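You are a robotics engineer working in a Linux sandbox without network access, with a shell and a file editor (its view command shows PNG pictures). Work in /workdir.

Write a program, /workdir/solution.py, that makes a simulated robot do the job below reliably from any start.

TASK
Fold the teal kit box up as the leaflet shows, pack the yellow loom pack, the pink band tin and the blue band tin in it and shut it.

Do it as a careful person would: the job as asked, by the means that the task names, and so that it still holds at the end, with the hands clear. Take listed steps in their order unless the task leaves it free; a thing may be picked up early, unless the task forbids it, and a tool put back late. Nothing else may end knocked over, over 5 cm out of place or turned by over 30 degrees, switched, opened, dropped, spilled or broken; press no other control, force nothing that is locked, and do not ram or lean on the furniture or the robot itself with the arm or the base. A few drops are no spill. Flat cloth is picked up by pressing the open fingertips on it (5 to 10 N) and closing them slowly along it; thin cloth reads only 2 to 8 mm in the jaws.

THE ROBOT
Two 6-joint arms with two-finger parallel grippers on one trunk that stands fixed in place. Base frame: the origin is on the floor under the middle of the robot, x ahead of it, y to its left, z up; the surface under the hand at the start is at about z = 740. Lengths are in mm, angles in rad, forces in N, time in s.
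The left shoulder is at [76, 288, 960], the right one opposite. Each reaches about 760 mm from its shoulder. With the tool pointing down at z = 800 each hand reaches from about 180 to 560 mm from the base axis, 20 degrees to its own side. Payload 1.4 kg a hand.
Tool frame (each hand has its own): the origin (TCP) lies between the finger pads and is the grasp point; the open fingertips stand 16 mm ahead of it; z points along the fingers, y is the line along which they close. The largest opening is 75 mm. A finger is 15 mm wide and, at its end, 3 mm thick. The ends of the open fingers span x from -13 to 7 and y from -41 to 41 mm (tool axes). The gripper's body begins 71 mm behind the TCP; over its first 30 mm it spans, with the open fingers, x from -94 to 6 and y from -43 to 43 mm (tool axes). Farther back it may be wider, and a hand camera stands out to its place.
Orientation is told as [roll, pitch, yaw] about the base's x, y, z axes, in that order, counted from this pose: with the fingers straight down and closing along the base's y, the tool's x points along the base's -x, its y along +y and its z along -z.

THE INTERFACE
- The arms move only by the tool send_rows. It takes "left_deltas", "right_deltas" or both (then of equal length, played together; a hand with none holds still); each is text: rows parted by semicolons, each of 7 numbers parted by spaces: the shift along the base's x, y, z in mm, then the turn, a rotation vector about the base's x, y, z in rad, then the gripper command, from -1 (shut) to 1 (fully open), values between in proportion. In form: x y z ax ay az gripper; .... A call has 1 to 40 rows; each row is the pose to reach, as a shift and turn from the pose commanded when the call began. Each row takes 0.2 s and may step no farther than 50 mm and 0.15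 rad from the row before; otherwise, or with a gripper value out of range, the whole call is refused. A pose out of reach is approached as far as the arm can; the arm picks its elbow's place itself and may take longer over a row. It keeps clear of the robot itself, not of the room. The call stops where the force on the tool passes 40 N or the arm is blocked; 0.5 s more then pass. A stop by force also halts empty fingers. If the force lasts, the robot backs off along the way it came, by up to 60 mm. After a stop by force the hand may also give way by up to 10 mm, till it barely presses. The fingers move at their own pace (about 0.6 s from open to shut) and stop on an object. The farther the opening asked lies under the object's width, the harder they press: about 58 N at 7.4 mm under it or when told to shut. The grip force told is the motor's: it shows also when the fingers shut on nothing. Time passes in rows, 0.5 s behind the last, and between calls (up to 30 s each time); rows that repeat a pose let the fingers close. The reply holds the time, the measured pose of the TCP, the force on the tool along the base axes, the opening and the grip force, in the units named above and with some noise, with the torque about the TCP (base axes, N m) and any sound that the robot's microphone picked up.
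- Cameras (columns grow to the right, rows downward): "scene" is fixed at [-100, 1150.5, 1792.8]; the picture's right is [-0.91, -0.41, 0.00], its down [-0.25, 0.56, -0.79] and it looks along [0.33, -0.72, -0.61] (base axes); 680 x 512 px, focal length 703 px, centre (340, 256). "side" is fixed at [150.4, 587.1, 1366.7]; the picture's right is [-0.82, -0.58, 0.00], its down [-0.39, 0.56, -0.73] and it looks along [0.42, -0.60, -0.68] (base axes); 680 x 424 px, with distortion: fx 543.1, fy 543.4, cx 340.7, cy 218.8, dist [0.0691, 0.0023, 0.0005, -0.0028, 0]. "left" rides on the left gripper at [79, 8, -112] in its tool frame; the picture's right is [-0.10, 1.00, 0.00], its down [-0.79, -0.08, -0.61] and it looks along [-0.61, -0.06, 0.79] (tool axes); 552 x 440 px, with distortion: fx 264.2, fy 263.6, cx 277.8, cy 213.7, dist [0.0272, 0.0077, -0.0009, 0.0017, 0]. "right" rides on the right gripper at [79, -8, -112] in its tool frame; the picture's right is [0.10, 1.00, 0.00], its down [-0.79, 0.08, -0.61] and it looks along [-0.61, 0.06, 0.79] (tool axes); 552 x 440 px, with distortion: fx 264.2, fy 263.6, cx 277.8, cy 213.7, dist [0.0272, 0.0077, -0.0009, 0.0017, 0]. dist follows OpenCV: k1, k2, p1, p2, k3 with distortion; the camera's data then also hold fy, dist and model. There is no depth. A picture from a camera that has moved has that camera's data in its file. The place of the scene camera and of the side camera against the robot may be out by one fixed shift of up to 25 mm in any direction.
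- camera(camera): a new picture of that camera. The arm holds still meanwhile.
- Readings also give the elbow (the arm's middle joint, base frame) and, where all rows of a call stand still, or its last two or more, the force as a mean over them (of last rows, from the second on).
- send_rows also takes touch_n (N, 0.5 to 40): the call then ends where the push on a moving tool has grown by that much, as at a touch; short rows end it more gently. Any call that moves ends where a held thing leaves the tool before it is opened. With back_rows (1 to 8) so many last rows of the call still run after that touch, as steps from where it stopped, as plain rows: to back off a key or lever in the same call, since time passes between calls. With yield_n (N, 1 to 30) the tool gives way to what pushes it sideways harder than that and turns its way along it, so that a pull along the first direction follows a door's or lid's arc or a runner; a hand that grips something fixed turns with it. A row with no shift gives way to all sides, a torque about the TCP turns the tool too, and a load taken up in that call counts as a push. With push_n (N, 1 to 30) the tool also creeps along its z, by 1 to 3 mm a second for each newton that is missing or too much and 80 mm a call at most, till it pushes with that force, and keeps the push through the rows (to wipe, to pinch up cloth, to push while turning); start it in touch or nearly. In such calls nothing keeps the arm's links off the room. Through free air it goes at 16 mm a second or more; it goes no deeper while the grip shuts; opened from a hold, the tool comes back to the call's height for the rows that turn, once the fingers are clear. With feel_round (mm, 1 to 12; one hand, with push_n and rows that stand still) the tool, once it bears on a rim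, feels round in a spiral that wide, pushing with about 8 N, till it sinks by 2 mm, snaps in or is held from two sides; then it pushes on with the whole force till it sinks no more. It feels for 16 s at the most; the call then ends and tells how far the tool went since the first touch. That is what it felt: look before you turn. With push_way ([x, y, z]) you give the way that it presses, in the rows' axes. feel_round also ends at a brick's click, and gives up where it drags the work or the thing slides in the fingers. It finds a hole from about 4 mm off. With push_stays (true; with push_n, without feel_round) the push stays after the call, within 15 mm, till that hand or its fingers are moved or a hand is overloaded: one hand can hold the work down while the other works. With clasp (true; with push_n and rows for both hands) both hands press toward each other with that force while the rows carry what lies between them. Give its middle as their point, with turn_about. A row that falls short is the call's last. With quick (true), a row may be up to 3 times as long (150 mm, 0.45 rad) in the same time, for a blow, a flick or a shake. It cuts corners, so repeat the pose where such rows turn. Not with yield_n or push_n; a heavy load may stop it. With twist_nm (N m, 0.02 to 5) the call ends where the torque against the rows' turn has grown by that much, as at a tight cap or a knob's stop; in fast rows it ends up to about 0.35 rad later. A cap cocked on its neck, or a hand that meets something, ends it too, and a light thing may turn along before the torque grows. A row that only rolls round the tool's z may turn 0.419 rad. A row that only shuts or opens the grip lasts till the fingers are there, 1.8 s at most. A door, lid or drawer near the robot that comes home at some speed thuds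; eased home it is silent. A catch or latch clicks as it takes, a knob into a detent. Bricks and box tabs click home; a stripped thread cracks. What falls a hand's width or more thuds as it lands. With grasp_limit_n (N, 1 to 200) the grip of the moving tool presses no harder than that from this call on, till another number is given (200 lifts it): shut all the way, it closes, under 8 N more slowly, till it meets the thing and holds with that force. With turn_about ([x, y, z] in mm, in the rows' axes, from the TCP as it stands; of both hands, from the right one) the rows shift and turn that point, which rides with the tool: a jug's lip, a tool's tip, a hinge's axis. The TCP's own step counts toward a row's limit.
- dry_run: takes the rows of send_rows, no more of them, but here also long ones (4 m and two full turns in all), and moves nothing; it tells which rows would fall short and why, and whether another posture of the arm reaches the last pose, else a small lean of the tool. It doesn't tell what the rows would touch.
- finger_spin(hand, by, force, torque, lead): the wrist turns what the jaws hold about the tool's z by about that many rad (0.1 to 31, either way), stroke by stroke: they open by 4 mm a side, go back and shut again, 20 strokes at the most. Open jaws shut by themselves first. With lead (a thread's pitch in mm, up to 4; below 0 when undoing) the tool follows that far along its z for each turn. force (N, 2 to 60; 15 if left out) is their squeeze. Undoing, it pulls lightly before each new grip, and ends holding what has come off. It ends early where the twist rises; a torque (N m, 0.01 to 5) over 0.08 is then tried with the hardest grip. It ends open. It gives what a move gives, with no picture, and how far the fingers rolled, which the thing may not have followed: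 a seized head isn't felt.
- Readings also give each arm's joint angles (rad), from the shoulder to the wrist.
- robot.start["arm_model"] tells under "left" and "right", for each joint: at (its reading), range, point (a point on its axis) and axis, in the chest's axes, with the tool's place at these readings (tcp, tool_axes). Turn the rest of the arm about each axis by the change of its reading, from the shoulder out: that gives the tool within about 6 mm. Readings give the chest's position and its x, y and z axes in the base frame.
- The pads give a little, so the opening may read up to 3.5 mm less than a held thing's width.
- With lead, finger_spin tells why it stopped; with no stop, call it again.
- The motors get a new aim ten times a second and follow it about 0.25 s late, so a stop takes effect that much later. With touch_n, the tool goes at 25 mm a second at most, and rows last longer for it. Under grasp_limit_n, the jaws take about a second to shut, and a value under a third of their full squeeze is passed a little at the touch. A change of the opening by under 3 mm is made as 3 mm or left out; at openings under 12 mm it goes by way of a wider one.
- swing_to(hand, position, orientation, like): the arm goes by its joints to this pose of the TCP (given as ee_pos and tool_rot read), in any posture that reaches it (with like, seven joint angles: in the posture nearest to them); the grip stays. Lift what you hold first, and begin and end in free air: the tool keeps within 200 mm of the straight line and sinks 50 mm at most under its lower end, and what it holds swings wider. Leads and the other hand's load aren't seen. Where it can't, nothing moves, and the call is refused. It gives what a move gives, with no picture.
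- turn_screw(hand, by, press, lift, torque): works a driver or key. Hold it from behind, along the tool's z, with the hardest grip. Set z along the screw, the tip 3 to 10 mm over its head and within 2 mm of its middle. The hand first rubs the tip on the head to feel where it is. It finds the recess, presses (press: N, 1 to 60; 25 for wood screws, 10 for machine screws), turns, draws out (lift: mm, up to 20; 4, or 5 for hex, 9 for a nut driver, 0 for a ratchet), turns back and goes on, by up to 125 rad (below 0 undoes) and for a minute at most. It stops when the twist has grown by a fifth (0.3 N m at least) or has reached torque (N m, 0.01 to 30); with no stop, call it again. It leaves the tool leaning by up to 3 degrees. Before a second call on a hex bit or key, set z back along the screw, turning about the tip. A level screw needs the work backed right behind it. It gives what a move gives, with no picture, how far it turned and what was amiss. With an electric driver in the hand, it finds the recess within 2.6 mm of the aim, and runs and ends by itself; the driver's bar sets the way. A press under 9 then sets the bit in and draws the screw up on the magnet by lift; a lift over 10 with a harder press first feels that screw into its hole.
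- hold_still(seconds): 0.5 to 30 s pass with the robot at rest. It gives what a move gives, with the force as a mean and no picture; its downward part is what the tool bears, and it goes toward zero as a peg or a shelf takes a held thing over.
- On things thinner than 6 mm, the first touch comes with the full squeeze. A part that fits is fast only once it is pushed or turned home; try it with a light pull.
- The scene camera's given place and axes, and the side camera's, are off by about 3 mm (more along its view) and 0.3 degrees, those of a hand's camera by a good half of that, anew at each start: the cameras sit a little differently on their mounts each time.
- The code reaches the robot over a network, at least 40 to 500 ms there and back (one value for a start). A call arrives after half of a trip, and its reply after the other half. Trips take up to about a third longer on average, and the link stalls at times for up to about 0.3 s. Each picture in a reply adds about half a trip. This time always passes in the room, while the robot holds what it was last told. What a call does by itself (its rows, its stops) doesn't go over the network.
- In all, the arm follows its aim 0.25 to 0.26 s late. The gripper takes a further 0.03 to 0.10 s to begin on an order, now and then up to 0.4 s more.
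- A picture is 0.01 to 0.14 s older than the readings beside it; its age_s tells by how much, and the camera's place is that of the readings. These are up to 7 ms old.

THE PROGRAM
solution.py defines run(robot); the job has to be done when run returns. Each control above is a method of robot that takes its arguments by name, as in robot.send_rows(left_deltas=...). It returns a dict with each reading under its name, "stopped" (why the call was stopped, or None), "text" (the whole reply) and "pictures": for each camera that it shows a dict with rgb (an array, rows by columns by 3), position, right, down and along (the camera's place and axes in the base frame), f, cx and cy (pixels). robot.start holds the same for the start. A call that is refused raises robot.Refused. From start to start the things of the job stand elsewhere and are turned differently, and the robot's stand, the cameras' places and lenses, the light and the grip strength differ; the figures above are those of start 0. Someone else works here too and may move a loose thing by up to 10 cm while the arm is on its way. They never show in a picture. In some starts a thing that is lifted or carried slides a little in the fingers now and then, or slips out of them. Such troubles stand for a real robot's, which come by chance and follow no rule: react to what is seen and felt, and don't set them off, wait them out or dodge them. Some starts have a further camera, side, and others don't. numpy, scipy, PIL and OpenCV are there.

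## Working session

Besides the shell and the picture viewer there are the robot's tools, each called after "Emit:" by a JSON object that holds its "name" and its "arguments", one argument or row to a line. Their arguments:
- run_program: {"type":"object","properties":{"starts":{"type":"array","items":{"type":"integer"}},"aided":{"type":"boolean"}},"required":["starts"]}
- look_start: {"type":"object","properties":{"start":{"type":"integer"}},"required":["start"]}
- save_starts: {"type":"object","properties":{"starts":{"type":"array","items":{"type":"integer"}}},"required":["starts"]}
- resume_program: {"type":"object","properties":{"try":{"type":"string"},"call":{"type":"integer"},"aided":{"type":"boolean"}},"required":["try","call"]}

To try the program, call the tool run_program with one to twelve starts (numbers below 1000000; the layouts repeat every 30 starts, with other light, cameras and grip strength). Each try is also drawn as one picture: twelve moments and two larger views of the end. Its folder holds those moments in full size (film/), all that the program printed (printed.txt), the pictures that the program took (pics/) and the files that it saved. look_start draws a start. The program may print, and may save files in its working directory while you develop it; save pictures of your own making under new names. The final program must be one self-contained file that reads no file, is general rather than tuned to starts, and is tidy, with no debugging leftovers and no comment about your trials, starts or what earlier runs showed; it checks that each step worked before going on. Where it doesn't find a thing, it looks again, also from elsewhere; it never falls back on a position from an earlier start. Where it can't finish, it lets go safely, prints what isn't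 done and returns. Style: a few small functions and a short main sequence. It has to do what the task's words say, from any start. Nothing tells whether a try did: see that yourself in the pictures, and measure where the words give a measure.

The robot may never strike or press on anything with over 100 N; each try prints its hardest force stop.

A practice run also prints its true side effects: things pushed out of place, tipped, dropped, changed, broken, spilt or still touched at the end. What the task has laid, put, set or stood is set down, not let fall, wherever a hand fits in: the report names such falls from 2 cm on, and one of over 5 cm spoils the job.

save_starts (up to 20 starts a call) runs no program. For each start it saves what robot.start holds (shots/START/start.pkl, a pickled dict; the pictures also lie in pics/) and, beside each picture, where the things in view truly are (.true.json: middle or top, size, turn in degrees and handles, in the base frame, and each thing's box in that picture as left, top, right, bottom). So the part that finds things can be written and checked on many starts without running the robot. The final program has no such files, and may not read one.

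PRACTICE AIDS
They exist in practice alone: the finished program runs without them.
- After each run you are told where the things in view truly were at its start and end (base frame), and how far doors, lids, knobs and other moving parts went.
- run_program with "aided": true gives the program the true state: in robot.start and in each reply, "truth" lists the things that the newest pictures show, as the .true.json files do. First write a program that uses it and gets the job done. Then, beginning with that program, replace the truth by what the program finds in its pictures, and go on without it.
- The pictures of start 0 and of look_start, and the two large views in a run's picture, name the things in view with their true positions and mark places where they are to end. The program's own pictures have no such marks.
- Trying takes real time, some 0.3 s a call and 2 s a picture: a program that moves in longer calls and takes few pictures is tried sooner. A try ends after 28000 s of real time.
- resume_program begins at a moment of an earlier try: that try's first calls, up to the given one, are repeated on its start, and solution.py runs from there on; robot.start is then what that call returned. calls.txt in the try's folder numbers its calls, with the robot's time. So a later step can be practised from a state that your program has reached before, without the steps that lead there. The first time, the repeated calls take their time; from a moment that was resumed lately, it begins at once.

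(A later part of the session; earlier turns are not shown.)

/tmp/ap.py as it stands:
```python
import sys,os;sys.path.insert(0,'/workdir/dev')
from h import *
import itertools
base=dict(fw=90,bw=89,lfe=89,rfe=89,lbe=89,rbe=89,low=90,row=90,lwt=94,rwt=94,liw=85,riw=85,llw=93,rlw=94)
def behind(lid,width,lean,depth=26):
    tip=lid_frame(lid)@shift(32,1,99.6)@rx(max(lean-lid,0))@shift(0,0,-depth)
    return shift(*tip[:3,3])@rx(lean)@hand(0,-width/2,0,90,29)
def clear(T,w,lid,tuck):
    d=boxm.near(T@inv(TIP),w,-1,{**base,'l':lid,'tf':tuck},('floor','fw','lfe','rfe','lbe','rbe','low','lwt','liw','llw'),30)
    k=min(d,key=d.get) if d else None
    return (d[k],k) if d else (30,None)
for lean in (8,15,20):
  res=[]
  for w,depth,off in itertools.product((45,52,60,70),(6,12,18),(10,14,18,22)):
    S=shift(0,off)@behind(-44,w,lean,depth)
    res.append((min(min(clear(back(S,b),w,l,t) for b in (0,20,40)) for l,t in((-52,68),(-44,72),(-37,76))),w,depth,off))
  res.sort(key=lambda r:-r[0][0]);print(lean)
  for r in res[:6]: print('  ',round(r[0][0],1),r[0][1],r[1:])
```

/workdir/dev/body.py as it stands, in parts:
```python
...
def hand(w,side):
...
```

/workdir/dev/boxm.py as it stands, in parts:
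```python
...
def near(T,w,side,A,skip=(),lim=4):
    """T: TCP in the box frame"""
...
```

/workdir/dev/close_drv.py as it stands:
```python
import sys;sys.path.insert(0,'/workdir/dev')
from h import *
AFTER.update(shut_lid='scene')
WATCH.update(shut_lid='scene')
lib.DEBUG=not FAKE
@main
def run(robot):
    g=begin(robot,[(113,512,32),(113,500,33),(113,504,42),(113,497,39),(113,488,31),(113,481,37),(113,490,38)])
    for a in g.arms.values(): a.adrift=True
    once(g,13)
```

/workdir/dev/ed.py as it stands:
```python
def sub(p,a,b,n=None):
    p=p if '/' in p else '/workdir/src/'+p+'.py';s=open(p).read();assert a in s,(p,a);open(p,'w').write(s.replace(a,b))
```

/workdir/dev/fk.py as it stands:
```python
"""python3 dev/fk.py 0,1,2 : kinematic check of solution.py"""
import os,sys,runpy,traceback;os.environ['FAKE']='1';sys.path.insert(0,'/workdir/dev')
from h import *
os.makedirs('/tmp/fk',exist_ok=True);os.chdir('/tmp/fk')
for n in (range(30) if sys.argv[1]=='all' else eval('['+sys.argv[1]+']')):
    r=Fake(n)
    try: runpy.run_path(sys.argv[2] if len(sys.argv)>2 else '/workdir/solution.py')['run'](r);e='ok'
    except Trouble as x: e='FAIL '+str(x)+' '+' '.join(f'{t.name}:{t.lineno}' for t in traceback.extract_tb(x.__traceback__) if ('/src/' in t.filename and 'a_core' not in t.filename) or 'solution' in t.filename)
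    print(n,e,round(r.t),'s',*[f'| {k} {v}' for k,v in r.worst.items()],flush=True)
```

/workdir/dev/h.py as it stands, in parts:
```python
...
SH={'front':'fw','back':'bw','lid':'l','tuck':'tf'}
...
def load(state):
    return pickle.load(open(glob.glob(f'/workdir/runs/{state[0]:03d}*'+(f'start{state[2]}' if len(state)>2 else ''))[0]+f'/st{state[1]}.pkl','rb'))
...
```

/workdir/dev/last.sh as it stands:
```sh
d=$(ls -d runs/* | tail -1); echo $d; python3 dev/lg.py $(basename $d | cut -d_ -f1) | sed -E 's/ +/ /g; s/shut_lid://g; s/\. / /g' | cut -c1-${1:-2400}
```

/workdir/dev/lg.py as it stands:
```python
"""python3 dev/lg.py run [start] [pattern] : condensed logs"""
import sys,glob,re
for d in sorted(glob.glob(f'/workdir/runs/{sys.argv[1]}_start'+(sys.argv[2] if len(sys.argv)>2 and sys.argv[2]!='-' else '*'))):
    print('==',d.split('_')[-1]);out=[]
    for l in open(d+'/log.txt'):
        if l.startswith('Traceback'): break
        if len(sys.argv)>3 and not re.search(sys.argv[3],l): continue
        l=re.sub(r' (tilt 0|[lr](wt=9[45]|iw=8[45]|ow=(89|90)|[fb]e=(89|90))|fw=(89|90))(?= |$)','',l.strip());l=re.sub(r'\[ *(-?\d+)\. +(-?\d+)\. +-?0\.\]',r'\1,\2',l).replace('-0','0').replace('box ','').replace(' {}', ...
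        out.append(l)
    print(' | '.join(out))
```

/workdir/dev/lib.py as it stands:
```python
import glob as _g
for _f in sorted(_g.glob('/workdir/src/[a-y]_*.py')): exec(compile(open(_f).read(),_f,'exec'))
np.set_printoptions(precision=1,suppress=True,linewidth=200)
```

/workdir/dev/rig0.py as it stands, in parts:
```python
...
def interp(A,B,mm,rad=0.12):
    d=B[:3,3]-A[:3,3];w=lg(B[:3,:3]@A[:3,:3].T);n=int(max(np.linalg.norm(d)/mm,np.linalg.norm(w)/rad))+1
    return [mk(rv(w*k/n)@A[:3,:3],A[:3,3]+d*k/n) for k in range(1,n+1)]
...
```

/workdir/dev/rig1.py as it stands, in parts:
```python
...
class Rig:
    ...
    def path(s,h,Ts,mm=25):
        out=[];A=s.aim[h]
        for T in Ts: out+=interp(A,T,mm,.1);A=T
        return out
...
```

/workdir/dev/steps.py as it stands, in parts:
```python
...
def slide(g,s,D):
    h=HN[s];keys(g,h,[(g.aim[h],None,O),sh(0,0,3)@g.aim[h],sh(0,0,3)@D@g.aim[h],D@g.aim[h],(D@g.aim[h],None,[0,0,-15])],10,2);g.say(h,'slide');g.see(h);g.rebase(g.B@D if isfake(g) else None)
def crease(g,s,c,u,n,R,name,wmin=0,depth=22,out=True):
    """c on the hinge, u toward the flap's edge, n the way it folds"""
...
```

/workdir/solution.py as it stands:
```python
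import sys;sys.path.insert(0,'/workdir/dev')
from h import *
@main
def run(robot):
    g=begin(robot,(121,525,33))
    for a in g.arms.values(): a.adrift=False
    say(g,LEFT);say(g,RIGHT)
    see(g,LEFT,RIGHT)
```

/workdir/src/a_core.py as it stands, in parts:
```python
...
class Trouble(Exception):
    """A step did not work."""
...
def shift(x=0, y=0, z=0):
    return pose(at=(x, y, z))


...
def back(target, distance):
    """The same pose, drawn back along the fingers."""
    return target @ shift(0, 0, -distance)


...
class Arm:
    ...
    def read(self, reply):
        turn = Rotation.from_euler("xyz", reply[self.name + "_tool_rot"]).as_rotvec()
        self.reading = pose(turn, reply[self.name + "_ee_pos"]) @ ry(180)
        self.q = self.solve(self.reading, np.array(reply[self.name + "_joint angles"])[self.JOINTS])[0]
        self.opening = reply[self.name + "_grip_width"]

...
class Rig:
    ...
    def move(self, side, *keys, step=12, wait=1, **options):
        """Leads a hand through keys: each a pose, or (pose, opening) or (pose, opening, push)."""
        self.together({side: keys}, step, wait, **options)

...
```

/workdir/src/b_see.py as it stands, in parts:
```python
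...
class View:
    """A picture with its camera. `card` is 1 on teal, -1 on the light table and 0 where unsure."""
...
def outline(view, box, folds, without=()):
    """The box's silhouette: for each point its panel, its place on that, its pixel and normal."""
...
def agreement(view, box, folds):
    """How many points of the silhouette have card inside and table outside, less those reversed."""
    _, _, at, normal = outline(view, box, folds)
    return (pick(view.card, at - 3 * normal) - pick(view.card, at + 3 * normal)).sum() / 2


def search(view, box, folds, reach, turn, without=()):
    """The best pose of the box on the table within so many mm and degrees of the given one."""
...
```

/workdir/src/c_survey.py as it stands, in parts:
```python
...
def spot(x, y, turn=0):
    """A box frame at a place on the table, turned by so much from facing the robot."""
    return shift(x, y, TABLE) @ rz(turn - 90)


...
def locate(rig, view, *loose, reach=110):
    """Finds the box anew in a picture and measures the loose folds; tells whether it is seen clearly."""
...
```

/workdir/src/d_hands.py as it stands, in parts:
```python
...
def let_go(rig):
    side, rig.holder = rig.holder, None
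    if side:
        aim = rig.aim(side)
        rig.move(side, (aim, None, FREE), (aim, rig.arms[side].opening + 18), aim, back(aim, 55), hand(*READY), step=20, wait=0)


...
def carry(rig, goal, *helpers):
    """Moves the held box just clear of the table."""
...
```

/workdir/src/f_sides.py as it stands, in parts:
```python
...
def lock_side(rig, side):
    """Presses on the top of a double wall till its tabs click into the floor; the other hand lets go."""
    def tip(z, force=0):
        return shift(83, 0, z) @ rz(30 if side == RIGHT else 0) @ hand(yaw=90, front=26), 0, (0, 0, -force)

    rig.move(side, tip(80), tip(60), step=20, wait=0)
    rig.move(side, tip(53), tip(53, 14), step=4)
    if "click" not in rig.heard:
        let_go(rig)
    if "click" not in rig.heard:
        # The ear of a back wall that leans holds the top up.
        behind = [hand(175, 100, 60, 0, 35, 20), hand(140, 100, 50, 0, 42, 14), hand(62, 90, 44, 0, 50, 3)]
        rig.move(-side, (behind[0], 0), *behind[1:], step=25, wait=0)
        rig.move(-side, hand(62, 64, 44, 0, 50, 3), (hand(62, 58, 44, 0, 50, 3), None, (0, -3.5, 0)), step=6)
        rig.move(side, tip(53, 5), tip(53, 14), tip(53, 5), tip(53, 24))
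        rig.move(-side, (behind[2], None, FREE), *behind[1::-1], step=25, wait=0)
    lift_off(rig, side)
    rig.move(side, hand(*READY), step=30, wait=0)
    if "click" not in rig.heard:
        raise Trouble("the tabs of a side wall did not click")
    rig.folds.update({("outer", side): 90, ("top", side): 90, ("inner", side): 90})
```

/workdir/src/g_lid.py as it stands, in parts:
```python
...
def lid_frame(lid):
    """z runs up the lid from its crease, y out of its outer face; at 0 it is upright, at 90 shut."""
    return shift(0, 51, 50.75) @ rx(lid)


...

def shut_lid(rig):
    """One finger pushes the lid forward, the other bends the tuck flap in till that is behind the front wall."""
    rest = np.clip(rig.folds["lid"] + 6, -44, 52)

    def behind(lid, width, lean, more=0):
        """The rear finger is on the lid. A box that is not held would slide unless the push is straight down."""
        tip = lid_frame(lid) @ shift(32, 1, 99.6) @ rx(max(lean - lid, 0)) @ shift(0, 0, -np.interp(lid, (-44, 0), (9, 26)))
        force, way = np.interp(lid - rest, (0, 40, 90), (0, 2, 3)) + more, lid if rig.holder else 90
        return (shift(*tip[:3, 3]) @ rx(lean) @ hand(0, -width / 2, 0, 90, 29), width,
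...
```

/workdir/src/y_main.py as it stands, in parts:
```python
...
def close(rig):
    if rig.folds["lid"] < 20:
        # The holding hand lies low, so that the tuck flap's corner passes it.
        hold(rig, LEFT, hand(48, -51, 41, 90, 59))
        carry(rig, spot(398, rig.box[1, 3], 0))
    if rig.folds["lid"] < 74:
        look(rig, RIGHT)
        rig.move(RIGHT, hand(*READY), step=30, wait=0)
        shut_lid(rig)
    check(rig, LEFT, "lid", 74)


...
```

```bash
cd /workdir; cat > /tmp/e.py <<'E'
p='/workdir/src/g_lid.py';s=open(p).read()
s=s[:s.index('def shut_lid')]+'''def behind_lid(lid, width, lean, depth=26, push=FREE, out=41):
    """The right hand astride the lid's end, its rear fingertip on the lid so far under the tuck flap's crease."""
    tip = lid_frame(lid) @ shift(32, 1, 99.6) @ rx(max(lean - lid, 0)) @ shift(0, 0, -depth)
    return shift(*tip[:3, 3]) @ rx(lean) @ hand(0, -width / 2, 0, 90, out), width, push


def squeezing(lid, tuck, push=FREE):
    """The fingertips hold the lid and the tuck flap at these angles."""
    half = (180 - tuck) / 2
    return behind_lid(lid, 56 * sin(half), lid - half, 26, push)


def pinch_tuck(rig):
    """Pushes the lid of the held box forward and pinches the tuck flap flat against it, which sets its crease."""
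    rest = np.clip(rig.folds["lid"] + 6, -44, 20)

    def push(lid, along=0):
        return rx(lid)[:3, :3] @ (0, -np.interp(lid - rest, (0, 25, 65), (0, 1.5, 2.6)), -along)

    def pushing(lid, width=70):
        lean, depth, out = (np.interp(lid, (-44, -15, 20), values) for values in ((13, 8, -26), (9, 14, 13), (29, 32, 41)))
        return behind_lid(lid, width, lean, depth, push(lid), out)

    start = shift(0, np.interp(rest, (-44, 0), (18, 12))) @ pushing(rest)[0]
    rig.move(RIGHT, (shift(110, 0, 45) @ start, 70, FREE), back(start, 50), start, step=20)
    rig.move(RIGHT, *map(pushing, np.linspace(rest, 21, 7)))
    rig.move(RIGHT, pushing(20, 36), step=6, wait=2)
    for tuck in (95, 115, 135, 160, 180):
        rig.move(RIGHT, squeezing(20, tuck, push(20, 6)), step=6, wait=2)
    if not 2.5 < rig.arms[RIGHT].opening < 9:
        raise Trouble("the tuck flap is not pinched against the lid")


def shut_lid(rig):
    """Leads the tuck flap behind the front wall and presses the lid home.
    The push is straight down, since the box is no longer held and would slide."""
    down = np.array([0, 0, -1.0])
    if rig.holder:
        pinch_tuck(rig)
        rig.move(RIGHT, squeezing(20, 180, 4 * down))
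        let_go(rig)
        rig.move(RIGHT, squeezing(32, 180, 4 * down), squeezing(45, 180, 4 * down), step=8)
    else:
        start = shift(0, 6) @ behind_lid(min(rig.folds["lid"] + 6, 52), 66, 0)[0]
        rig.move(RIGHT, (shift(110, 0, 45) @ start, 66, FREE), back(start, 50), start, step=20)
        rig.move(RIGHT, behind_lid(54, 66, 5), squeezing(54, 100, down), step=6, wait=0)
    rig.move(RIGHT, squeezing(55, 130, 3 * down), step=6, wait=2)
    rig.move(RIGHT, squeezing(65, 122, 3.5 * down), squeezing(73, 120, 3.5 * down), step=6, wait=2)
    rig.move(RIGHT, behind_lid(75, 48, 15, 26, 3 * down),
             *[behind_lid(lid, 54, 12, 26, force * down) for lid, force in ((78, 3), (84, 3), (90, 4), (90, 10))], step=6)
    if rig.tip(RIGHT)[2, 3] - rig.aim(RIGHT)[2, 3] > 8:
        raise Trouble("the lid does not go down")
    rig.move(RIGHT, *[behind_lid(lid, 54, 12) for lid in (90, 80, 60)], shift(z=40) @ behind_lid(60, 54, 12)[0], wait=0)
    rig.folds["tuck"] = 90
'''
open(p,'w').write(s)
import sys;sys.path.insert(0,'/workdir/dev')
from ed import sub
sub('y_main','carry(rig, spot(398, rig.box[1, 3], 0))','carry(rig, spot(388, rig.box[1, 3], 0))')
E
python3 /tmp/e.py; cp dev/close_drv.py solution.py; sed -i "s/WATCH.update(shut_lid='scene')/WATCH.update(shut_lid='scene',pinch_tuck='scene')/" solution.py; cp solution.py dev/close_drv.py; python3 dev/fk.py 32,33,42,39,31,37,38
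cat > /tmp/ap2.py <<'E'
exec(open('/tmp/ap.py').read().split('for lean in')[0])
def P(l,w=70):
    lean, depth, out = (np.interp(l, (-44, -15, 20), v) for v in ((13, 8, -26), (9, 14, 13), (29, 32, 41)));return behind_lid(l,w,lean,depth,FREE,out)
def show(K,l,tf):
    d=boxm.near(K[0]@inv(TIP),K[1],-1,{**base,'l':l,'tf':tf},('floor',),10);print(l,tf,K[0][:3,3],round(K[1]),{'/'.join(k):round(v) for k,v in d.items()})
S=shift(0,18)@P(-44)[0];show((S,70),-44,71);show((back(S,50),70),-44,71);show((shift(60,0,40)@S,70),-44,71)
for l in (-44,-30,-15,0,10,20): show(P(l),l,71)
show(P(20,53),20,71);show(P(20,36),20,71)
for l,t in ((20,95),(20,135),(20,172),(45,172),(55,130),(73,120)): show(squeezing(l,t),l,t)
show(behind_lid(75,48,15),75,102);show(behind_lid(90,54,12),90,90)
E
python3 /tmp/ap2.py
```

```text
32 ok 63 s | shut_lid:102r beam31
33 ok 63 s
42 ok 63 s
39 ok 63 s
31 ok 63 s
37 ok 63 s
38 ok 63 s
-44 71 [ 32.  106.8 105.1] 70 {'l/f1': 9}
-44 71 [ 56.2  97.  147.7] 70 {}
-44 71 [ 92.  106.8 145.1] 70 {}
-44 71 [ 32.   88.8 105.1] 70 {'l/f-1': -2, 'tf/f-1': -2, 'tf/base2': 8}
-30 71 [ 32.   69.4 118.9] 70 {'l/f-1': -2, 'tf/f-1': -2}
-15 71 [ 32.  45. 128.] 70 {'l/f-1': -2, 'tf/f-1': -2}
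0 71 [ 32.   17.2 140.8] 70 {'l/f-1': -2, 'tf/f-1': -1}
10 71 [ 32.    3.4 145.7] 70 {'l/f-1': -2, 'tf/f-1': 4}
20 71 [ 32.   -9.1 147.8] 70 {'l/f-1': -2, 'tf/f-1': 7}
20 71 [ 32.   -1.5 144.1] 53 {'l/f-1': -2, 'tf/f1': 4, 'tf/f-1': 7}
20 71 [ 32.    6.1 140.4] 36 {'l/f-1': -2, 'tf/f1': -1, 'tf/f-1': 7}
20 95 [ 32.    9.3 127.5] 38 {'l/f-1': -2, 'tf/f1': 0}
20 135 [ 32.   16.1 120.7] 21 {'l/f-1': -2, 'tf/f1': 0, 'tf/f-1': 7}
20 172 [ 32.   24.9 119.7] 4 {'l/f1': 3, 'l/f-1': -2, 'tf/f1': 0, 'tf/f-1': 0}
45 172 [ 32.   -1.8 102.2] 4 {'l/f1': 3, 'l/f-1': -2, 'tf/f1': 0, 'tf/f-1': 0}
55 130 [ 32.  -19.   87.9] 24 {'l/f-1': -2, 'tf/f1': 0, 'tf/f-1': 9}
73 120 [ 32.  -29.3  63.7] 28 {'fw/f1': 3, 'l/f-1': -2, 'tf/f1': 0}
75 102 [ 32.  -43.   64.6] 48 {'l/f-1': -2}
90 90 [ 32.  -49.   46.1] 54 {'l/f-1': -2}
```

```bash
cd /workdir; sed -i 's/((13, 8, -26), (9, 14, 13), (29, 32, 41))/((13, 8, -29), (9, 14, 11), (29, 32, 42))/; s/push=FREE, out=41/push=FREE, out=42/' src/g_lid.py; python3 dev/fk.py 32,33,42,39,31,37,38
```

```text
32 ok 64 s | shut_lid:102r beam32
33 ok 64 s
42 ok 64 s
39 ok 63 s
31 ok 64 s
37 ok 64 s
38 ok 64 s
```

Emit:
{"name": "resume_program", "arguments": {
  "try": "113_start33",
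  "call": 500,
  "aided": true
}}

```text
start 33: the program ran to its end; ended at 859 s after 70 calls; force stops 0; side effects: none; picture: runs/123_start33/film.png
truly, at the start (base frame, mm): teal kit box middle [405.0, -4.0, 741.0], turned -71.0 degrees; yellow loom pack middle [502.0, -392.0, 758.0], turned -152.0 degrees; teal kit box inside top [409.0, -3.0, 742.0], turned -71.0 degrees; pink band tin middle [431.0, -260.0, 757.0], turned -152.0 degrees; blue band tin middle [466.0, -326.0, 757.0], turned -152.0 degrees; teal kit box front wall middle [333.0, -28.0, 741.0], turned to 0.0 degrees (shut 90.0, open 0.0); teal kit box left front ear middle [300.0, 72.0, 741.0], turned to -0.0 degrees (shut 90.0, open 0.0); teal kit box left outer wall middle [369.0, 101.0, 741.0], turned to -0.0 degrees (shut 90.0, open 0.0); teal kit box left wall top middle [360.0, 127.0, 741.0], turned to -0.0 degrees (shut 90.0, open 0.0); teal kit box right front ear middle [368.0, -127.0, 741.0], turned to -0.0 degrees (shut 90.0, open 0.0); teal kit box left inner wall middle [352.0, 152.0, 741.0], turned to -0.0 degrees (shut 90.0, open 0.0); teal kit box left back ear middle [441.0, 120.0, 741.0], turned to 0.0 degrees (shut 90.0, open 0.0); teal kit box right outer wall middle [440.0, -109.0, 741.0], turned to -0.0 degrees (shut 90.0, open 0.0); teal kit box back wall middle [477.0, 21.0, 741.0], turned to -0.0 degrees (shut 90.0, open 0.0); teal kit box right wall top middle [449.0, -135.0, 741.0], turned to -0.0 degrees (shut 90.0, open 0.0); teal kit box right inner wall middle [458.0, -160.0, 741.0], turned to -0.0 degrees (shut 90.0, open 0.0)
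truly, at the end (base frame, mm): teal kit box middle [378.0, 58.0, 741.0], turned -91.0 degrees; yellow loom pack middle [368.0, 57.0, 752.0], turned 177.0 degrees; teal kit box inside top [382.0, 58.0, 742.0], turned -91.0 degrees; pink band tin middle [372.0, 99.0, 751.0], turned -34.0 degrees; blue band tin middle [372.0, 8.0, 751.0], turned -17.0 degrees; teal kit box left lid wing middle [380.0, 135.0, 813.0], turned to 92.1 degrees (shut 90.0, open 0.0); teal kit box tuck flap middle [345.0, 59.0, 840.0], turned to 103.7 degrees (shut 90.0, open 0.0); teal kit box lid middle [392.0, 58.0, 825.0], turned to 46.0 degrees (shut 90.0, open 0.0); teal kit box left wall top middle [380.0, 142.0, 791.0], turned to 95.5 degrees (shut 90.0, open 0.0); teal kit box left front ear middle [350.0, 142.0, 765.0], turned to 89.4 degrees (shut 90.0, open 0.0); teal kit box left inner wall middle [380.0, 139.0, 766.0], turned to 83.6 degrees (shut 90.0, open 0.0); teal kit box left outer wall middle [380.0, 144.0, 766.0], turned to 89.5 degrees (shut 90.0, open 0.0); teal kit box front wall middle [327.0, 59.0, 766.0], turned to 89.3 degrees (shut 90.0, open 0.0); teal kit box back wall middle [429.0, 57.0, 766.0], turned to 91.0 degrees (shut 90.0, open 0.0); teal kit box right lid wing middle [377.0, -17.0, 813.0], turned to 95.5 degrees (shut 90.0, open 0.0); teal kit box right wall top middle [377.0, -25.0, 791.0], turned to 94.4 degrees (shut 90.0, open 0.0)
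truly, parts that move: teal kit box front wall turns from 90 (shut) to 0 (open) degrees: 0 at the start, 0 to 90.4 on the way, 89.3 at the end; teal kit box left front ear turns from 90 (shut) to 0 (open) degrees: -0 at the start, -0 to 89.4 on the way, 89.4 at the end; teal kit box left outer wall turns from 90 (shut) to 0 (open) degrees: -0 at the start, -0 to 89.5 on the way, 89.5 at the end; teal kit box left wall top turns from 90 (shut) to 0 (open) degrees: -0 at the start, -0 to 95.5 on the way, 95.5 at the end; teal kit box right front ear turns from 90 (shut) to 0 (open) degrees: -0 at the start, -0 to 89.4 on the way, 89.4 at the end; teal kit box left inner wall turns from 90 (shut) to 0 (open) degrees: -0 at the start, -0 to 84 on the way, 83.6 at the end; teal kit box left back ear turns from 90 (shut) to 0 (open) degrees: 0 at the start, 0 to 0 on the way, 0 at the end; teal kit box right outer wall turns from 90 (shut) to 0 (open) degrees: -0 at the start, -0 to 89.5 on the way, 89.5 at the end
finished
```

```bash
cd /workdir; sh dev/last.sh 3000 | sed -E 's/ (llw|rlw|lwt|liw|rwt|riw)=[0-9]+//g; s/pinch_tuck://g'
```

```text
runs/123_start33
== start33
agreeing 379 [506] -1,0 -1 | agreeing 193 [518] 0,-1 -1 bw=89 | [520] > shut_lid | [522] 79 r aim [ 32 106.8 105.1] at [ 31.5 106.9 106.8] F [0.1 0.2 0.4] w 70.1 | [523] 0,-1 -1 bw=89 l=-44 tf=72 | [525] 80 r aim [ 32 -10.4 150.8] at [ 31.8 -14 149.5] F [ 0.3 -1.9 0.3] w 70.2 | [526] 0,-1 -1 bw=91 l=21 tf=72 | [528] 81 r aim [ 32 5.9 143.1] at [ 32.6 -2.3 143.6] F [0.1 -1.1 0.7] w 36.0 | [529] 1,-2 -2 bw=91 l=22 tf=71 | [531] 83 r aim [ 32 9.3 127.5] at [ 37.1 -2.6 112.3] F [ 0.7 1.3 -2.8] w 36.3 | [532] 1,-2 -2 l=35 tf=117 | [534] 83 r aim [ 32 12.1 123.5] at [ 37.5 -8.2 109.8] F [ 0.9 1.4 -3.5] w 30.7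 | [535] 1,-2 -2 l=40 tf=122 | [537] 83 r aim [ 32 16.1 120.7] at [ 37.7 -8.3 111.6] F [0.4 2 -6 ] w 22.4 | [538] 1,-2 -2 l=40 tf=132 | [540] 83 r aim [ 32 22 119.4] at [ 37 0.2 118.3] F [ -3.4 3.6 -10.6] w 11.7 | [541] 1,-2 -2 l=39 tf=152 | [543] 83 r aim [ 32 26.8 120.3] at [ 35.4 15.7 127.7] F [ -6 5.5 -13.9] w 3.2 | [544] 1,-2 -2 l=28 tf=172 | [546] 94 r aim [ 32 26.8 120.3] at [ 35.4 16.5 128.5] F [ -6.1 5.8 -11.5] w 3.2 | [547] 1,-2 -2 l=28 tf=172 | [551] 96 r aim [ 32 0.3 103.5] at [ 33.3 -2.3 101.3] F [0.8 0.9 -4.9] w 3.2 | [552] [-1 6 13.] -1 tilt 14 bw=88 l=67 tf=172 | [554] 101 r aim [ 32 -19 87.9] at [ 41.6 -25 73.9] F [ 0.5 -1 0.2] w 23.9 | [555] 5,12 1 bw=92 l=71 tf=112 | [557] 102 r aim [ 32 -29.3 63.7] at [ 35.2 -29.8 63.5] F [-1.6 1.8 -5.4] w 26.7 | [558] 1,13 0 bw=91 l=76 tf=109 | [560] 103 r aim [ 32 -49 46.1] at [ 31.8 -45.3 52.8] F [ -2.9 1.2 -13.9] w 54.3 | [561] 0,-18 -2 bw=91 l=80 tf=110 | [563] 107 r aim [ 32 -38.6 122.8] at [ 31.8 -39.7 121.6] F [ 0.5 0.3 0.7] w 54.2 | [564] 0,-18 -2 bw=91 l=46 tf=104 | [565] 0,-18 -2 bw=91 l=46 tf=104 | agreeing 288 {l: 82} [570] -1,2 0 bw=91 l=46 tf=104
```

```bash
cd /workdir; cat > /tmp/lk.py <<'E'
import sys,os;sys.path.insert(0,'/workdir/dev')
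from h import *
ims=[]
for r,n in (('123_start33',570),('113_start31',527),('113_start33',539)):
    pose_,box,folds,tr,pics,_=pickle.load(open(f'runs/{r}/v{n}.pkl','rb'));p=list(pics.values())[0];v=View(p);v.pose=pose_
    d=pickle.load(open(f'runs/{r}/st{n}.pkl','rb'))[0];box=d['box'];folds=d['folds'];print(r,{SH[k]:round(x) for k,x in folds.items()})
    for tf in (90,104): print(tf,[(l,round(agreement(v,box,{**folds,'lid':l,'tuck':tf}))) for l in range(30,100,5)])
    im=cv2.resize(p['rgb'],None,fx=2,fy=2)
    for l,c in ((90,(255,255,0)),(46,(255,0,0))):
        for a in outline(v,box,{**folds,'lid':l})[2]: cv2.circle(im,tuple(np.int32(a*2+1)),1,c,-1)
    ims.append(im[::-1,::-1][330:880,250:900])
cv2.imwrite('pics/a.png',cv2.resize(np.hstack(ims)[:,:,::-1],None,fx=.8,fy=.8,interpolation=cv2.INTER_AREA))
E
python3 /tmp/lk.py
```

```text
123_start33 {'llw': 92, 'bw': 93, 'lfe': 88, 'fw': 90, 'lbe': 88, 'rbe': 88, 'rfe': 88, 'row': 90, 'rwt': 90, 'riw': 90, 'low': 90, 'lwt': 90, 'liw': 90, 'rlw': 92, 'tf': 90, 'l': 82}
90 [(30, 205), (35, 229), (40, 274), (45, 253), (50, 236), (55, 234), (60, 236), (65, 235), (70, 257), (75, 265), (80, 270), (85, 277), (90, 266), (95, 237)]
104 [(30, 216), (35, 247), (40, 304), (45, 271), (50, 248), (55, 240), (60, 239), (65, 236), (70, 232), (75, 228), (80, 238), (85, 237), (90, 237), (95, 237)]
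113_start31 {'llw': 92, 'bw': 95, 'lfe': 88, 'fw': 90, 'lbe': 88, 'rbe': 88, 'rfe': 88, 'row': 90, 'rwt': 90, 'riw': 90, 'low': 90, 'lwt': 90, 'liw': 90, 'rlw': 92, 'tf': 90, 'l': 78}
90 [(30, 283), (35, 298), (40, 362), (45, 359), (50, 360), (55, 366), (60, 375), (65, 386), (70, 440), (75, 467), (80, 478), (85, 451), (90, 458), (95, 434)]
104 [(30, 284), (35, 301), (40, 363), (45, 367), (50, 366), (55, 369), (60, 374), (65, 384), (70, 396), (75, 422), (80, 442), (85, 413), (90, 412), (95, 411)]
113_start33 {'llw': 92, 'bw': 93, 'lfe': 88, 'fw': 90, 'lbe': 88, 'rbe': 88, 'rfe': 88, 'row': 90, 'rwt': 90, 'riw': 90, 'low': 90, 'lwt': 90, 'liw': 90, 'rlw': 92, 'tf': 90, 'l': 47}
90 [(30, 240), (35, 255), (40, 313), (45, 331), (50, 310), (55, 293), (60, 290), (65, 291), (70, 289), (75, 287), (80, 321), (85, 323), (90, 320), (95, 283)]
104 [(30, 237), (35, 251), (40, 307), (45, 327), (50, 307), (55, 291), (60, 287), (65, 288), (70, 287), (75, 285), (80, 283), (85, 283), (90, 283), (95, 283)]
```

View /workdir/pics/a.png

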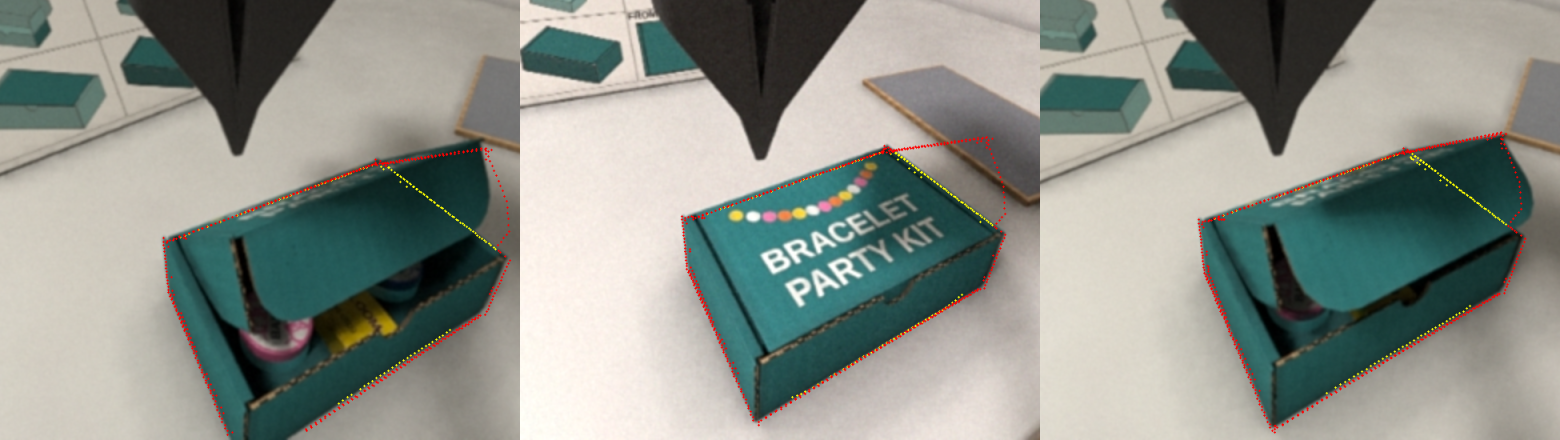

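```bash
cd /workdir; cat > /tmp/lk2.py <<'E'
import sys,os,re,types;sys.path.insert(0,'/workdir/dev')
from h import *
lib.DEBUG=False
exec(re.search(r'def locate.*?\n\n\n',open('src/c_survey.py').read(),re.S)[0],vars(lib))
for d in sorted(glob.glob('runs/1[01][0-9]_*')+glob.glob('runs/12*')):
    if int(d[5:8])<108: continue
    try: L=open(d+'/log.txt').read()
    except: continue
    for m in list(re.finditer(r"agreeing (\d+) \{'l': (-?\d+)\} \[(\d+)\](.*)",L))[:3]:
        n=int(m[3]);t=re.search(r' l=(-?\d+)',m[4])
        if not t or not os.path.exists(f'{d}/v{n}.pkl'): continue
        pose_,box,folds,tr,pics,_=pickle.load(open(f'{d}/v{n}.pkl','rb'));v=View(list(pics.values())[0]);v.pose=pose_
        folds={**folds,'back':90}
        if int(t[1])>25: folds.update(tuck=102,lid=88)
        g=types.SimpleNamespace(box=box,folds=folds);lib.locate(g,v,'lid')
        print(d[5:],n,'true',t[1],'was',m[2],'now',round(g.folds['lid']),flush=True)
E
timeout 550 python3 /tmp/lk2.py | awk '{printf "%s:%s t%s w%s n%s | ", $1,$2,$4,$6,$8}' | sed 's/start//g'
```

```text
113_31:383 t-43 w-53 n-45 | 113_31:527 t88 w78 n84 | 113_32:407 t-42 w-49 n-44 | 113_32:536 t-42 w-50 n-44 | 113_32:568 t-42 w-49 n-44 | 113_33:398 t-44 w-51 n-46 | 113_33:539 t50 w47 n51 | 113_33:550 t50 w47 n51 | 113_37:379 t-42 w-51 n-45 | 113_37:520 t91 w81 n84 | 113_38:385 t-44 w-53 n-45 | 113_38:529 t91 w78 n84 | 113_39:392 t-44 w-38 n-26 | 113_39:536 t49 w44 n50 | 113_39:547 t49 w44 n50 | 113_42:400 t-43 w-52 n-45 | 113_42:543 t49 w45 n50 | 113_42:554 t49 w45 n50 | 118_33:546 t44 w35 n39 | 118_33:557 t44 w34 n38 | 118_33:594 t50 w46 n51 | 119_33:552 t10 w8 n12 | 119_33:597 t9 w5 n9 | 119_33:650 t14 w5 n5 | 120_33:552 t18 w13 n18 | 120_33:610 t18 w14 n18 | 120_33:668 t18 w13 n17 | 123_33:570 t46 w82 n47 |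 
```

```bash
cd /workdir; cat > /tmp/e.py <<'E'
p='/workdir/src/g_lid.py';s=open(p).read()
s=s[:s.index('def behind_lid')]+'''def behind_lid(lid, width, lean, depth=22, push=FREE, out=42):
    """The right hand astride the lid's end, its rear fingertip on the lid so far under the tuck flap's crease."""
    tip = lid_frame(lid) @ shift(32, 1, 99.6) @ rx(max(lean - lid, 0)) @ shift(0, 0, -depth)
    return shift(*tip[:3, 3]) @ rx(lean) @ hand(0, -width / 2, 0, 90, out), width, push


def squeezing(lid, tuck, push=FREE):
    """The fingertips hold the lid and the tuck flap at these angles."""
    half = (180 - tuck) / 2
    return behind_lid(lid, 47 * sin(half) + 1.5, min(lid - half, 42), 21, push)


def catch_tuck(rig):
    """Pushes the lid forward from where it rests and takes it and the tuck flap between the fingertips.
    The flap is bent before it can meet the hand that holds the box."""
    rest = np.clip(rig.folds["lid"], -48, 20 if rig.holder else 52)

    def push(lid, along=0):
        return rx(lid)[:3, :3] @ (0, -np.interp(lid - rest, (0, 25, 65), (0, 1.4, 2.2)), -along)

    def pushing(lid, width=70):
        lean, depth, out = (np.interp(lid, (-44, -15, 20, 52), values)
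                            for values in ((13, 8, -29, -5), (9, 14, 11, 18), (29, 32, 42, 42)))
        return behind_lid(lid, width, lean, depth, push(lid), out)

    start = shift(0, np.interp(rest, (-44, 0, 52), (18, 12, 6))) @ pushing(rest)[0]
    rig.move(RIGHT, (shift(110, 0, 45) @ start, 70, FREE), back(start, 50), start, step=20)
    lid = max(rest, 20)
    rig.move(RIGHT, *map(pushing, np.linspace(rest, lid, 7)))
    rig.move(RIGHT, pushing(lid, 38), step=6, wait=2)
    for least, tuck, along in ((22, 95, 2), (28, 115, 3), (35, 135, 3)):
        lid = max(rest, least)
        rig.move(RIGHT, squeezing(lid, tuck, push(lid, along if rig.holder else 1)), step=6, wait=2)
    if rig.arms[RIGHT].opening > 25:
        raise Trouble("the tuck flap stands edgewise between the fingers")
    return lid


def shut_lid(rig):
    """Leads the tuck flap behind the front wall and presses the lid home.
    The push is steep, since the box is no longer held and would slide."""
    rest, down = rig.folds["lid"], np.array([0, 0, -1.0])
    lid = catch_tuck(rig)
    force = np.interp(rest, (0, 50), (3.2, 1.5))
    rig.move(RIGHT, squeezing(lid, 135, force * (down + (0, -0.25, 0))), wait=0)
    let_go(rig)
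    rig.move(RIGHT, squeezing(55, 135, force * down), step=8)
    rig.move(RIGHT, squeezing(66, 135, 3 * down), squeezing(74, 128, 3 * down), step=8, wait=2)
    rig.move(RIGHT, behind_lid(76, 46, 18, 22, 3 * down),
             *[behind_lid(lid, 52, 12, 22, force * down) for lid, force in ((79, 3), (84, 3), (90, 4), (90, 10))], step=6)
    rig.folds.update(lid=88, tuck=102)
    if rig.tip(RIGHT)[2, 3] - rig.aim(RIGHT)[2, 3] > 8:
        raise Trouble("the lid does not go down")
    rig.move(RIGHT, *[behind_lid(lid, 52, 12) for lid in (90, 80, 60)], shift(z=40) @ behind_lid(60, 52, 12)[0], wait=0)
'''
open(p,'w').write(s)
import sys;sys.path.insert(0,'/workdir/dev')
from ed import sub
sub('f_sides','''rig.folds.update({("outer", side): 90, ("top", side): 90, ("inner", side): 90})''','''rig.folds.update({"back": 90, ("outer", side): 90, ("top", side): 90, ("inner", side): 90})''')
sub('y_main','if rig.folds["lid"] < 74:','if rig.folds["lid"] < 76:')
sub('y_main','"lid", 74)','"lid", 76)')
E
python3 /tmp/e.py; sed -i "s/pinch_tuck/catch_tuck/; s/    once(g,13)/    g.folds.update(back=90,lid=-45);go(g,13)/" solution.py; cp solution.py dev/close_drv.py; python3 dev/fk.py 32,33,42,39,31,37,38
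```

```text
32 ok 66 s | shut_lid:102r beam31
33 ok 66 s
42 ok 66 s
39 ok 66 s
31 ok 66 s
37 ok 66 s
38 ok 66 s
```

Emit:
{"name": "resume_program", "arguments": {
  "try": "113_start33",
  "call": 500,
  "aided": true
}}

```text
start 33: the program ran to its end; ended at 951 s after 151 calls; force stops 0; side effects: none; picture: runs/124_start33/film.png
truly, at the start (base frame, mm): teal kit box middle [405.0, -4.0, 741.0], turned -71.0 degrees; yellow loom pack middle [502.0, -392.0, 758.0], turned -152.0 degrees; teal kit box inside top [409.0, -3.0, 742.0], turned -71.0 degrees; pink band tin middle [431.0, -260.0, 757.0], turned -152.0 degrees; blue band tin middle [466.0, -326.0, 757.0], turned -152.0 degrees; teal kit box front wall middle [333.0, -28.0, 741.0], turned to 0.0 degrees (shut 90.0, open 0.0); teal kit box left front ear middle [300.0, 72.0, 741.0], turned to -0.0 degrees (shut 90.0, open 0.0); teal kit box left outer wall middle [369.0, 101.0, 741.0], turned to -0.0 degrees (shut 90.0, open 0.0); teal kit box left wall top middle [360.0, 127.0, 741.0], turned to -0.0 degrees (shut 90.0, open 0.0); teal kit box right front ear middle [368.0, -127.0, 741.0], turned to -0.0 degrees (shut 90.0, open 0.0); teal kit box left inner wall middle [352.0, 152.0, 741.0], turned to -0.0 degrees (shut 90.0, open 0.0); teal kit box left back ear middle [441.0, 120.0, 741.0], turned to 0.0 degrees (shut 90.0, open 0.0); teal kit box right outer wall middle [440.0, -109.0, 741.0], turned to -0.0 degrees (shut 90.0, open 0.0); teal kit box back wall middle [477.0, 21.0, 741.0], turned to -0.0 degrees (shut 90.0, open 0.0); teal kit box right wall top middle [449.0, -135.0, 741.0], turned to -0.0 degrees (shut 90.0, open 0.0); teal kit box right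 inner wall middle [458.0, -160.0, 741.0], turned to -0.0 degrees (shut 90.0, open 0.0)
truly, at the end (base frame, mm): teal kit box middle [350.0, 61.0, 741.0], turned -106.0 degrees; yellow loom pack middle [344.0, 62.0, 752.0], turned 163.0 degrees; teal kit box inside top [354.0, 60.0, 742.0], turned -106.0 degrees; pink band tin middle [359.0, 101.0, 751.0], turned -46.0 degrees; blue band tin middle [338.0, 13.0, 751.0], turned -30.0 degrees; teal kit box right wall top middle [326.0, -19.0, 791.0], turned to 94.3 degrees (shut 90.0, open 0.0); teal kit box left wall top middle [373.0, 141.0, 791.0], turned to 95.4 degrees (shut 90.0, open 0.0); teal kit box left front ear middle [345.0, 149.0, 765.0], turned to 89.4 degrees (shut 90.0, open 0.0); teal kit box right outer wall middle [326.0, -22.0, 766.0], turned to 89.5 degrees (shut 90.0, open 0.0); teal kit box right inner wall middle [327.0, -17.0, 766.0], turned to 84.8 degrees (shut 90.0, open 0.0); teal kit box right lid wing middle [328.0, -12.0, 771.0], turned to 95.5 degrees (shut 90.0, open 0.0); teal kit box left outer wall middle [374.0, 144.0, 766.0], turned to 89.5 degrees (shut 90.0, open 0.0); teal kit box left lid wing middle [370.0, 135.0, 771.0], turned to 92.6 degrees (shut 90.0, open 0.0); teal kit box left inner wall middle [373.0, 139.0, 766.0], turned to 83.8 degrees (shut 90.0, open 0.0); party goods board middle [467.0, -326.0, 744.0], turned -152.0 degrees; teal kit box front wall middle [301.0, 75.0, 766.0], turned to 89.1 degrees (shut 90.0, open 0.0)
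truly, parts that move: teal kit box front wall turns from 90 (shut) to 0 (open) degrees: 0 at the start, 0 to 90.2 on the way, 89.1 at the end; teal kit box left front ear turns from 90 (shut) to 0 (open) degrees: -0 at the start, -0 to 89.4 on the way, 89.4 at the end; teal kit box left outer wall turns from 90 (shut) to 0 (open) degrees: -0 at the start, -0 to 89.5 on the way, 89.5 at the end; teal kit box left wall top turns from 90 (shut) to 0 (open) degrees: -0 at the start, -0 to 95.4 on the way, 95.4 at the end; teal kit box right front ear turns from 90 (shut) to 0 (open) degrees: -0 at the start, -0 to 89.4 on the way, 89.4 at the end; teal kit box left inner wall turns from 90 (shut) to 0 (open) degrees: -0 at the start, -0 to 84 on the way, 83.8 at the end; teal kit box left back ear turns from 90 (shut) to 0 (open) degrees: 0 at the start, 0 to 0 on the way, 0 at the end; teal kit box right outer wall turns from 90 (shut) to 0 (open) degrees: -0 at the start, -0 to 89.5 on the way, 89.5 at the end
finished
Trying to shut the lid: the lid stands at 71 degrees
at close:90 check:9
Trying to shut the lid: the lid does not go down
at close:89 shut_lid:107
```

```bash
cd /workdir; cat > dev/cl.sh <<'E'
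sh dev/last.sh ${1:-3000} | sed -E 's/ (llw|rlw|lwt|liw|rwt|riw|bw)=[0-9]+//g; s/catch_tuck://g; s/ r aim \[ 32/ [/g'
E
sh dev/cl.sh
```

```text
runs/124_start33
== start33
[500] #13 | agreeing 391 [506] -1,-1 -1 | agreeing 195 [518] 0,-1 0 | [520] > shut_lid | [522] 81 [ 108.1 103.8] at [ 32.3 108.1 104.5] F [ 0 0.4 0.2] w 70.1 | [523] 0,-1 0 l=-44 tf=72 | [525] 83 [ -9 151.3] at [ 31.9 -12.3 150.3] F [ 0.1 -1.5 0.2] w 70.1 | [526] 0,-1 0 l=21 tf=72 | [528] 84 [ 5 143.6] at [ 32.7 0.8 143.6] F [0.3 0.9 0.3] w 38.0 | [529] 0,-2 -1 l=21 tf=72 | [531] 87 [ 6.9 129.8] at [ 33.2 -3.6 126.6] F [ 0 0.3 -2 ] w 32.1 | [532] 0,-2 -1 l=30 tf=92 | [534] 87 [ 1.6 121.7] at [ 35.2 -15.8 111.3] F [ 1 0.9 -1.7] w 26.5 | [535] 0,-2 -1 l=43 tf=110 | [537] 87 [ -2.8 113.6] at [ 35.8 -23 99.8] F [ 0.8 1.9 -2.4] w 18.6 | [538] 0,-2 -1 l=53 tf=130 | [540] 99 [ -2.8 113.6] at [ 35.4 -23.3 100.5] F [ 0.7 1.2 -1.8] w 18.6 | [541] 0,-2 -1 l=53 tf=130 | [545] 101 [ -21 91.4] at [ 40.2 -31.6 75.6] F [ 0 0.4 -1.1] w 18.5 | [546] 8,8 -4 l=71 tf=124 | [548] 102 [ -32.5 66 ] at [ 37.7 -35.6 61.1] F [-1.5 1.9 -4 ] w 21.4 | [549] 6,10 -4 l=80 tf=111 | [551] 103 [ -52 46.3] at [ 35 -50.5 47.8] F [ -2.4 0.9 -12.4] w 51.7 | [552] 5,-16 -8 fw=85 l=92 tf=96 | [554] 108 [ -41.1 125 ] at [ 32.5 -41.4 124 ] F [ 0.1 0 0.3] w 51.6 | [555] 5,-18 -5 fw=88 l=72 tf=99 | [556] 5,-18 -5 fw=88 l=72 tf=99 | agreeing 388 {l: 71} [561] -1,1 0 fw=88 l=72 tf=99 | Trying to shut the lid: the lid stands at 71 degrees | at close:90 check:9 | agreeing 396 {l: 71} [572] -1,1 0 fw=88 l=72 tf=99 | agreeing 280 [583] 0,1 0 fw=88 l=72 tf=99 | [585] > shut_lid | [587] 81 [ -41.6 104.8] at [ 32.1 -44 104.7] F [0.1 0.1 0.5] w 70.2 | [588] 0,1 0 fw=88 l=72 tf=99 | [590] 83 [ -47.6 104.8] at [ 32.7 -47.6 103.5] F [ 0.3 0.1 0.2] w 70.2 |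 [591] 0,1 0 fw=88 l=72 tf=99 | [593] 84 [ -31.6 103.4] at [ 32.2 -31.3 102.5] F [ 0.3 0.1 0.2] w 38.0 | [594] 0,1 0 fw=88 l=72 tf=99 | [596] 87 [ -26.7 97.2] at [ 34.3 -23 94.5] F [ 0.7 0.2 0.9] w 35.0 | [597] 0,1 0 fw=88 l=72 tf=99 | [599] 87 [ -22.9 95.5] at [ 34.3 -20.2 93.2] F [ 0.2 0.4 0.7] w 26.3 | [600] 0,1 0 fw=88 l=72 tf=99 | [602] 87 [ -18.8 95.1] at [ 34.2 -17.1 93.1] F [ 0.1 0 0.3] w 19.6 | [603] 0,1 0 fw=88 l=72 tf=99 | [605] 99 [ -18.8 95.1] at [ 35.8 -22.7 88.4] F [ 0.7 -1 0.4] w 19.6 | [606] 0,0 0 fw=88 l=72 tf=99 | [608] 101 [ -21 91.4] at [ 36.6 -24.5 84.3] F [0.6 0.4 0.8] w 19.6 | [609] 0,0 0 b
```

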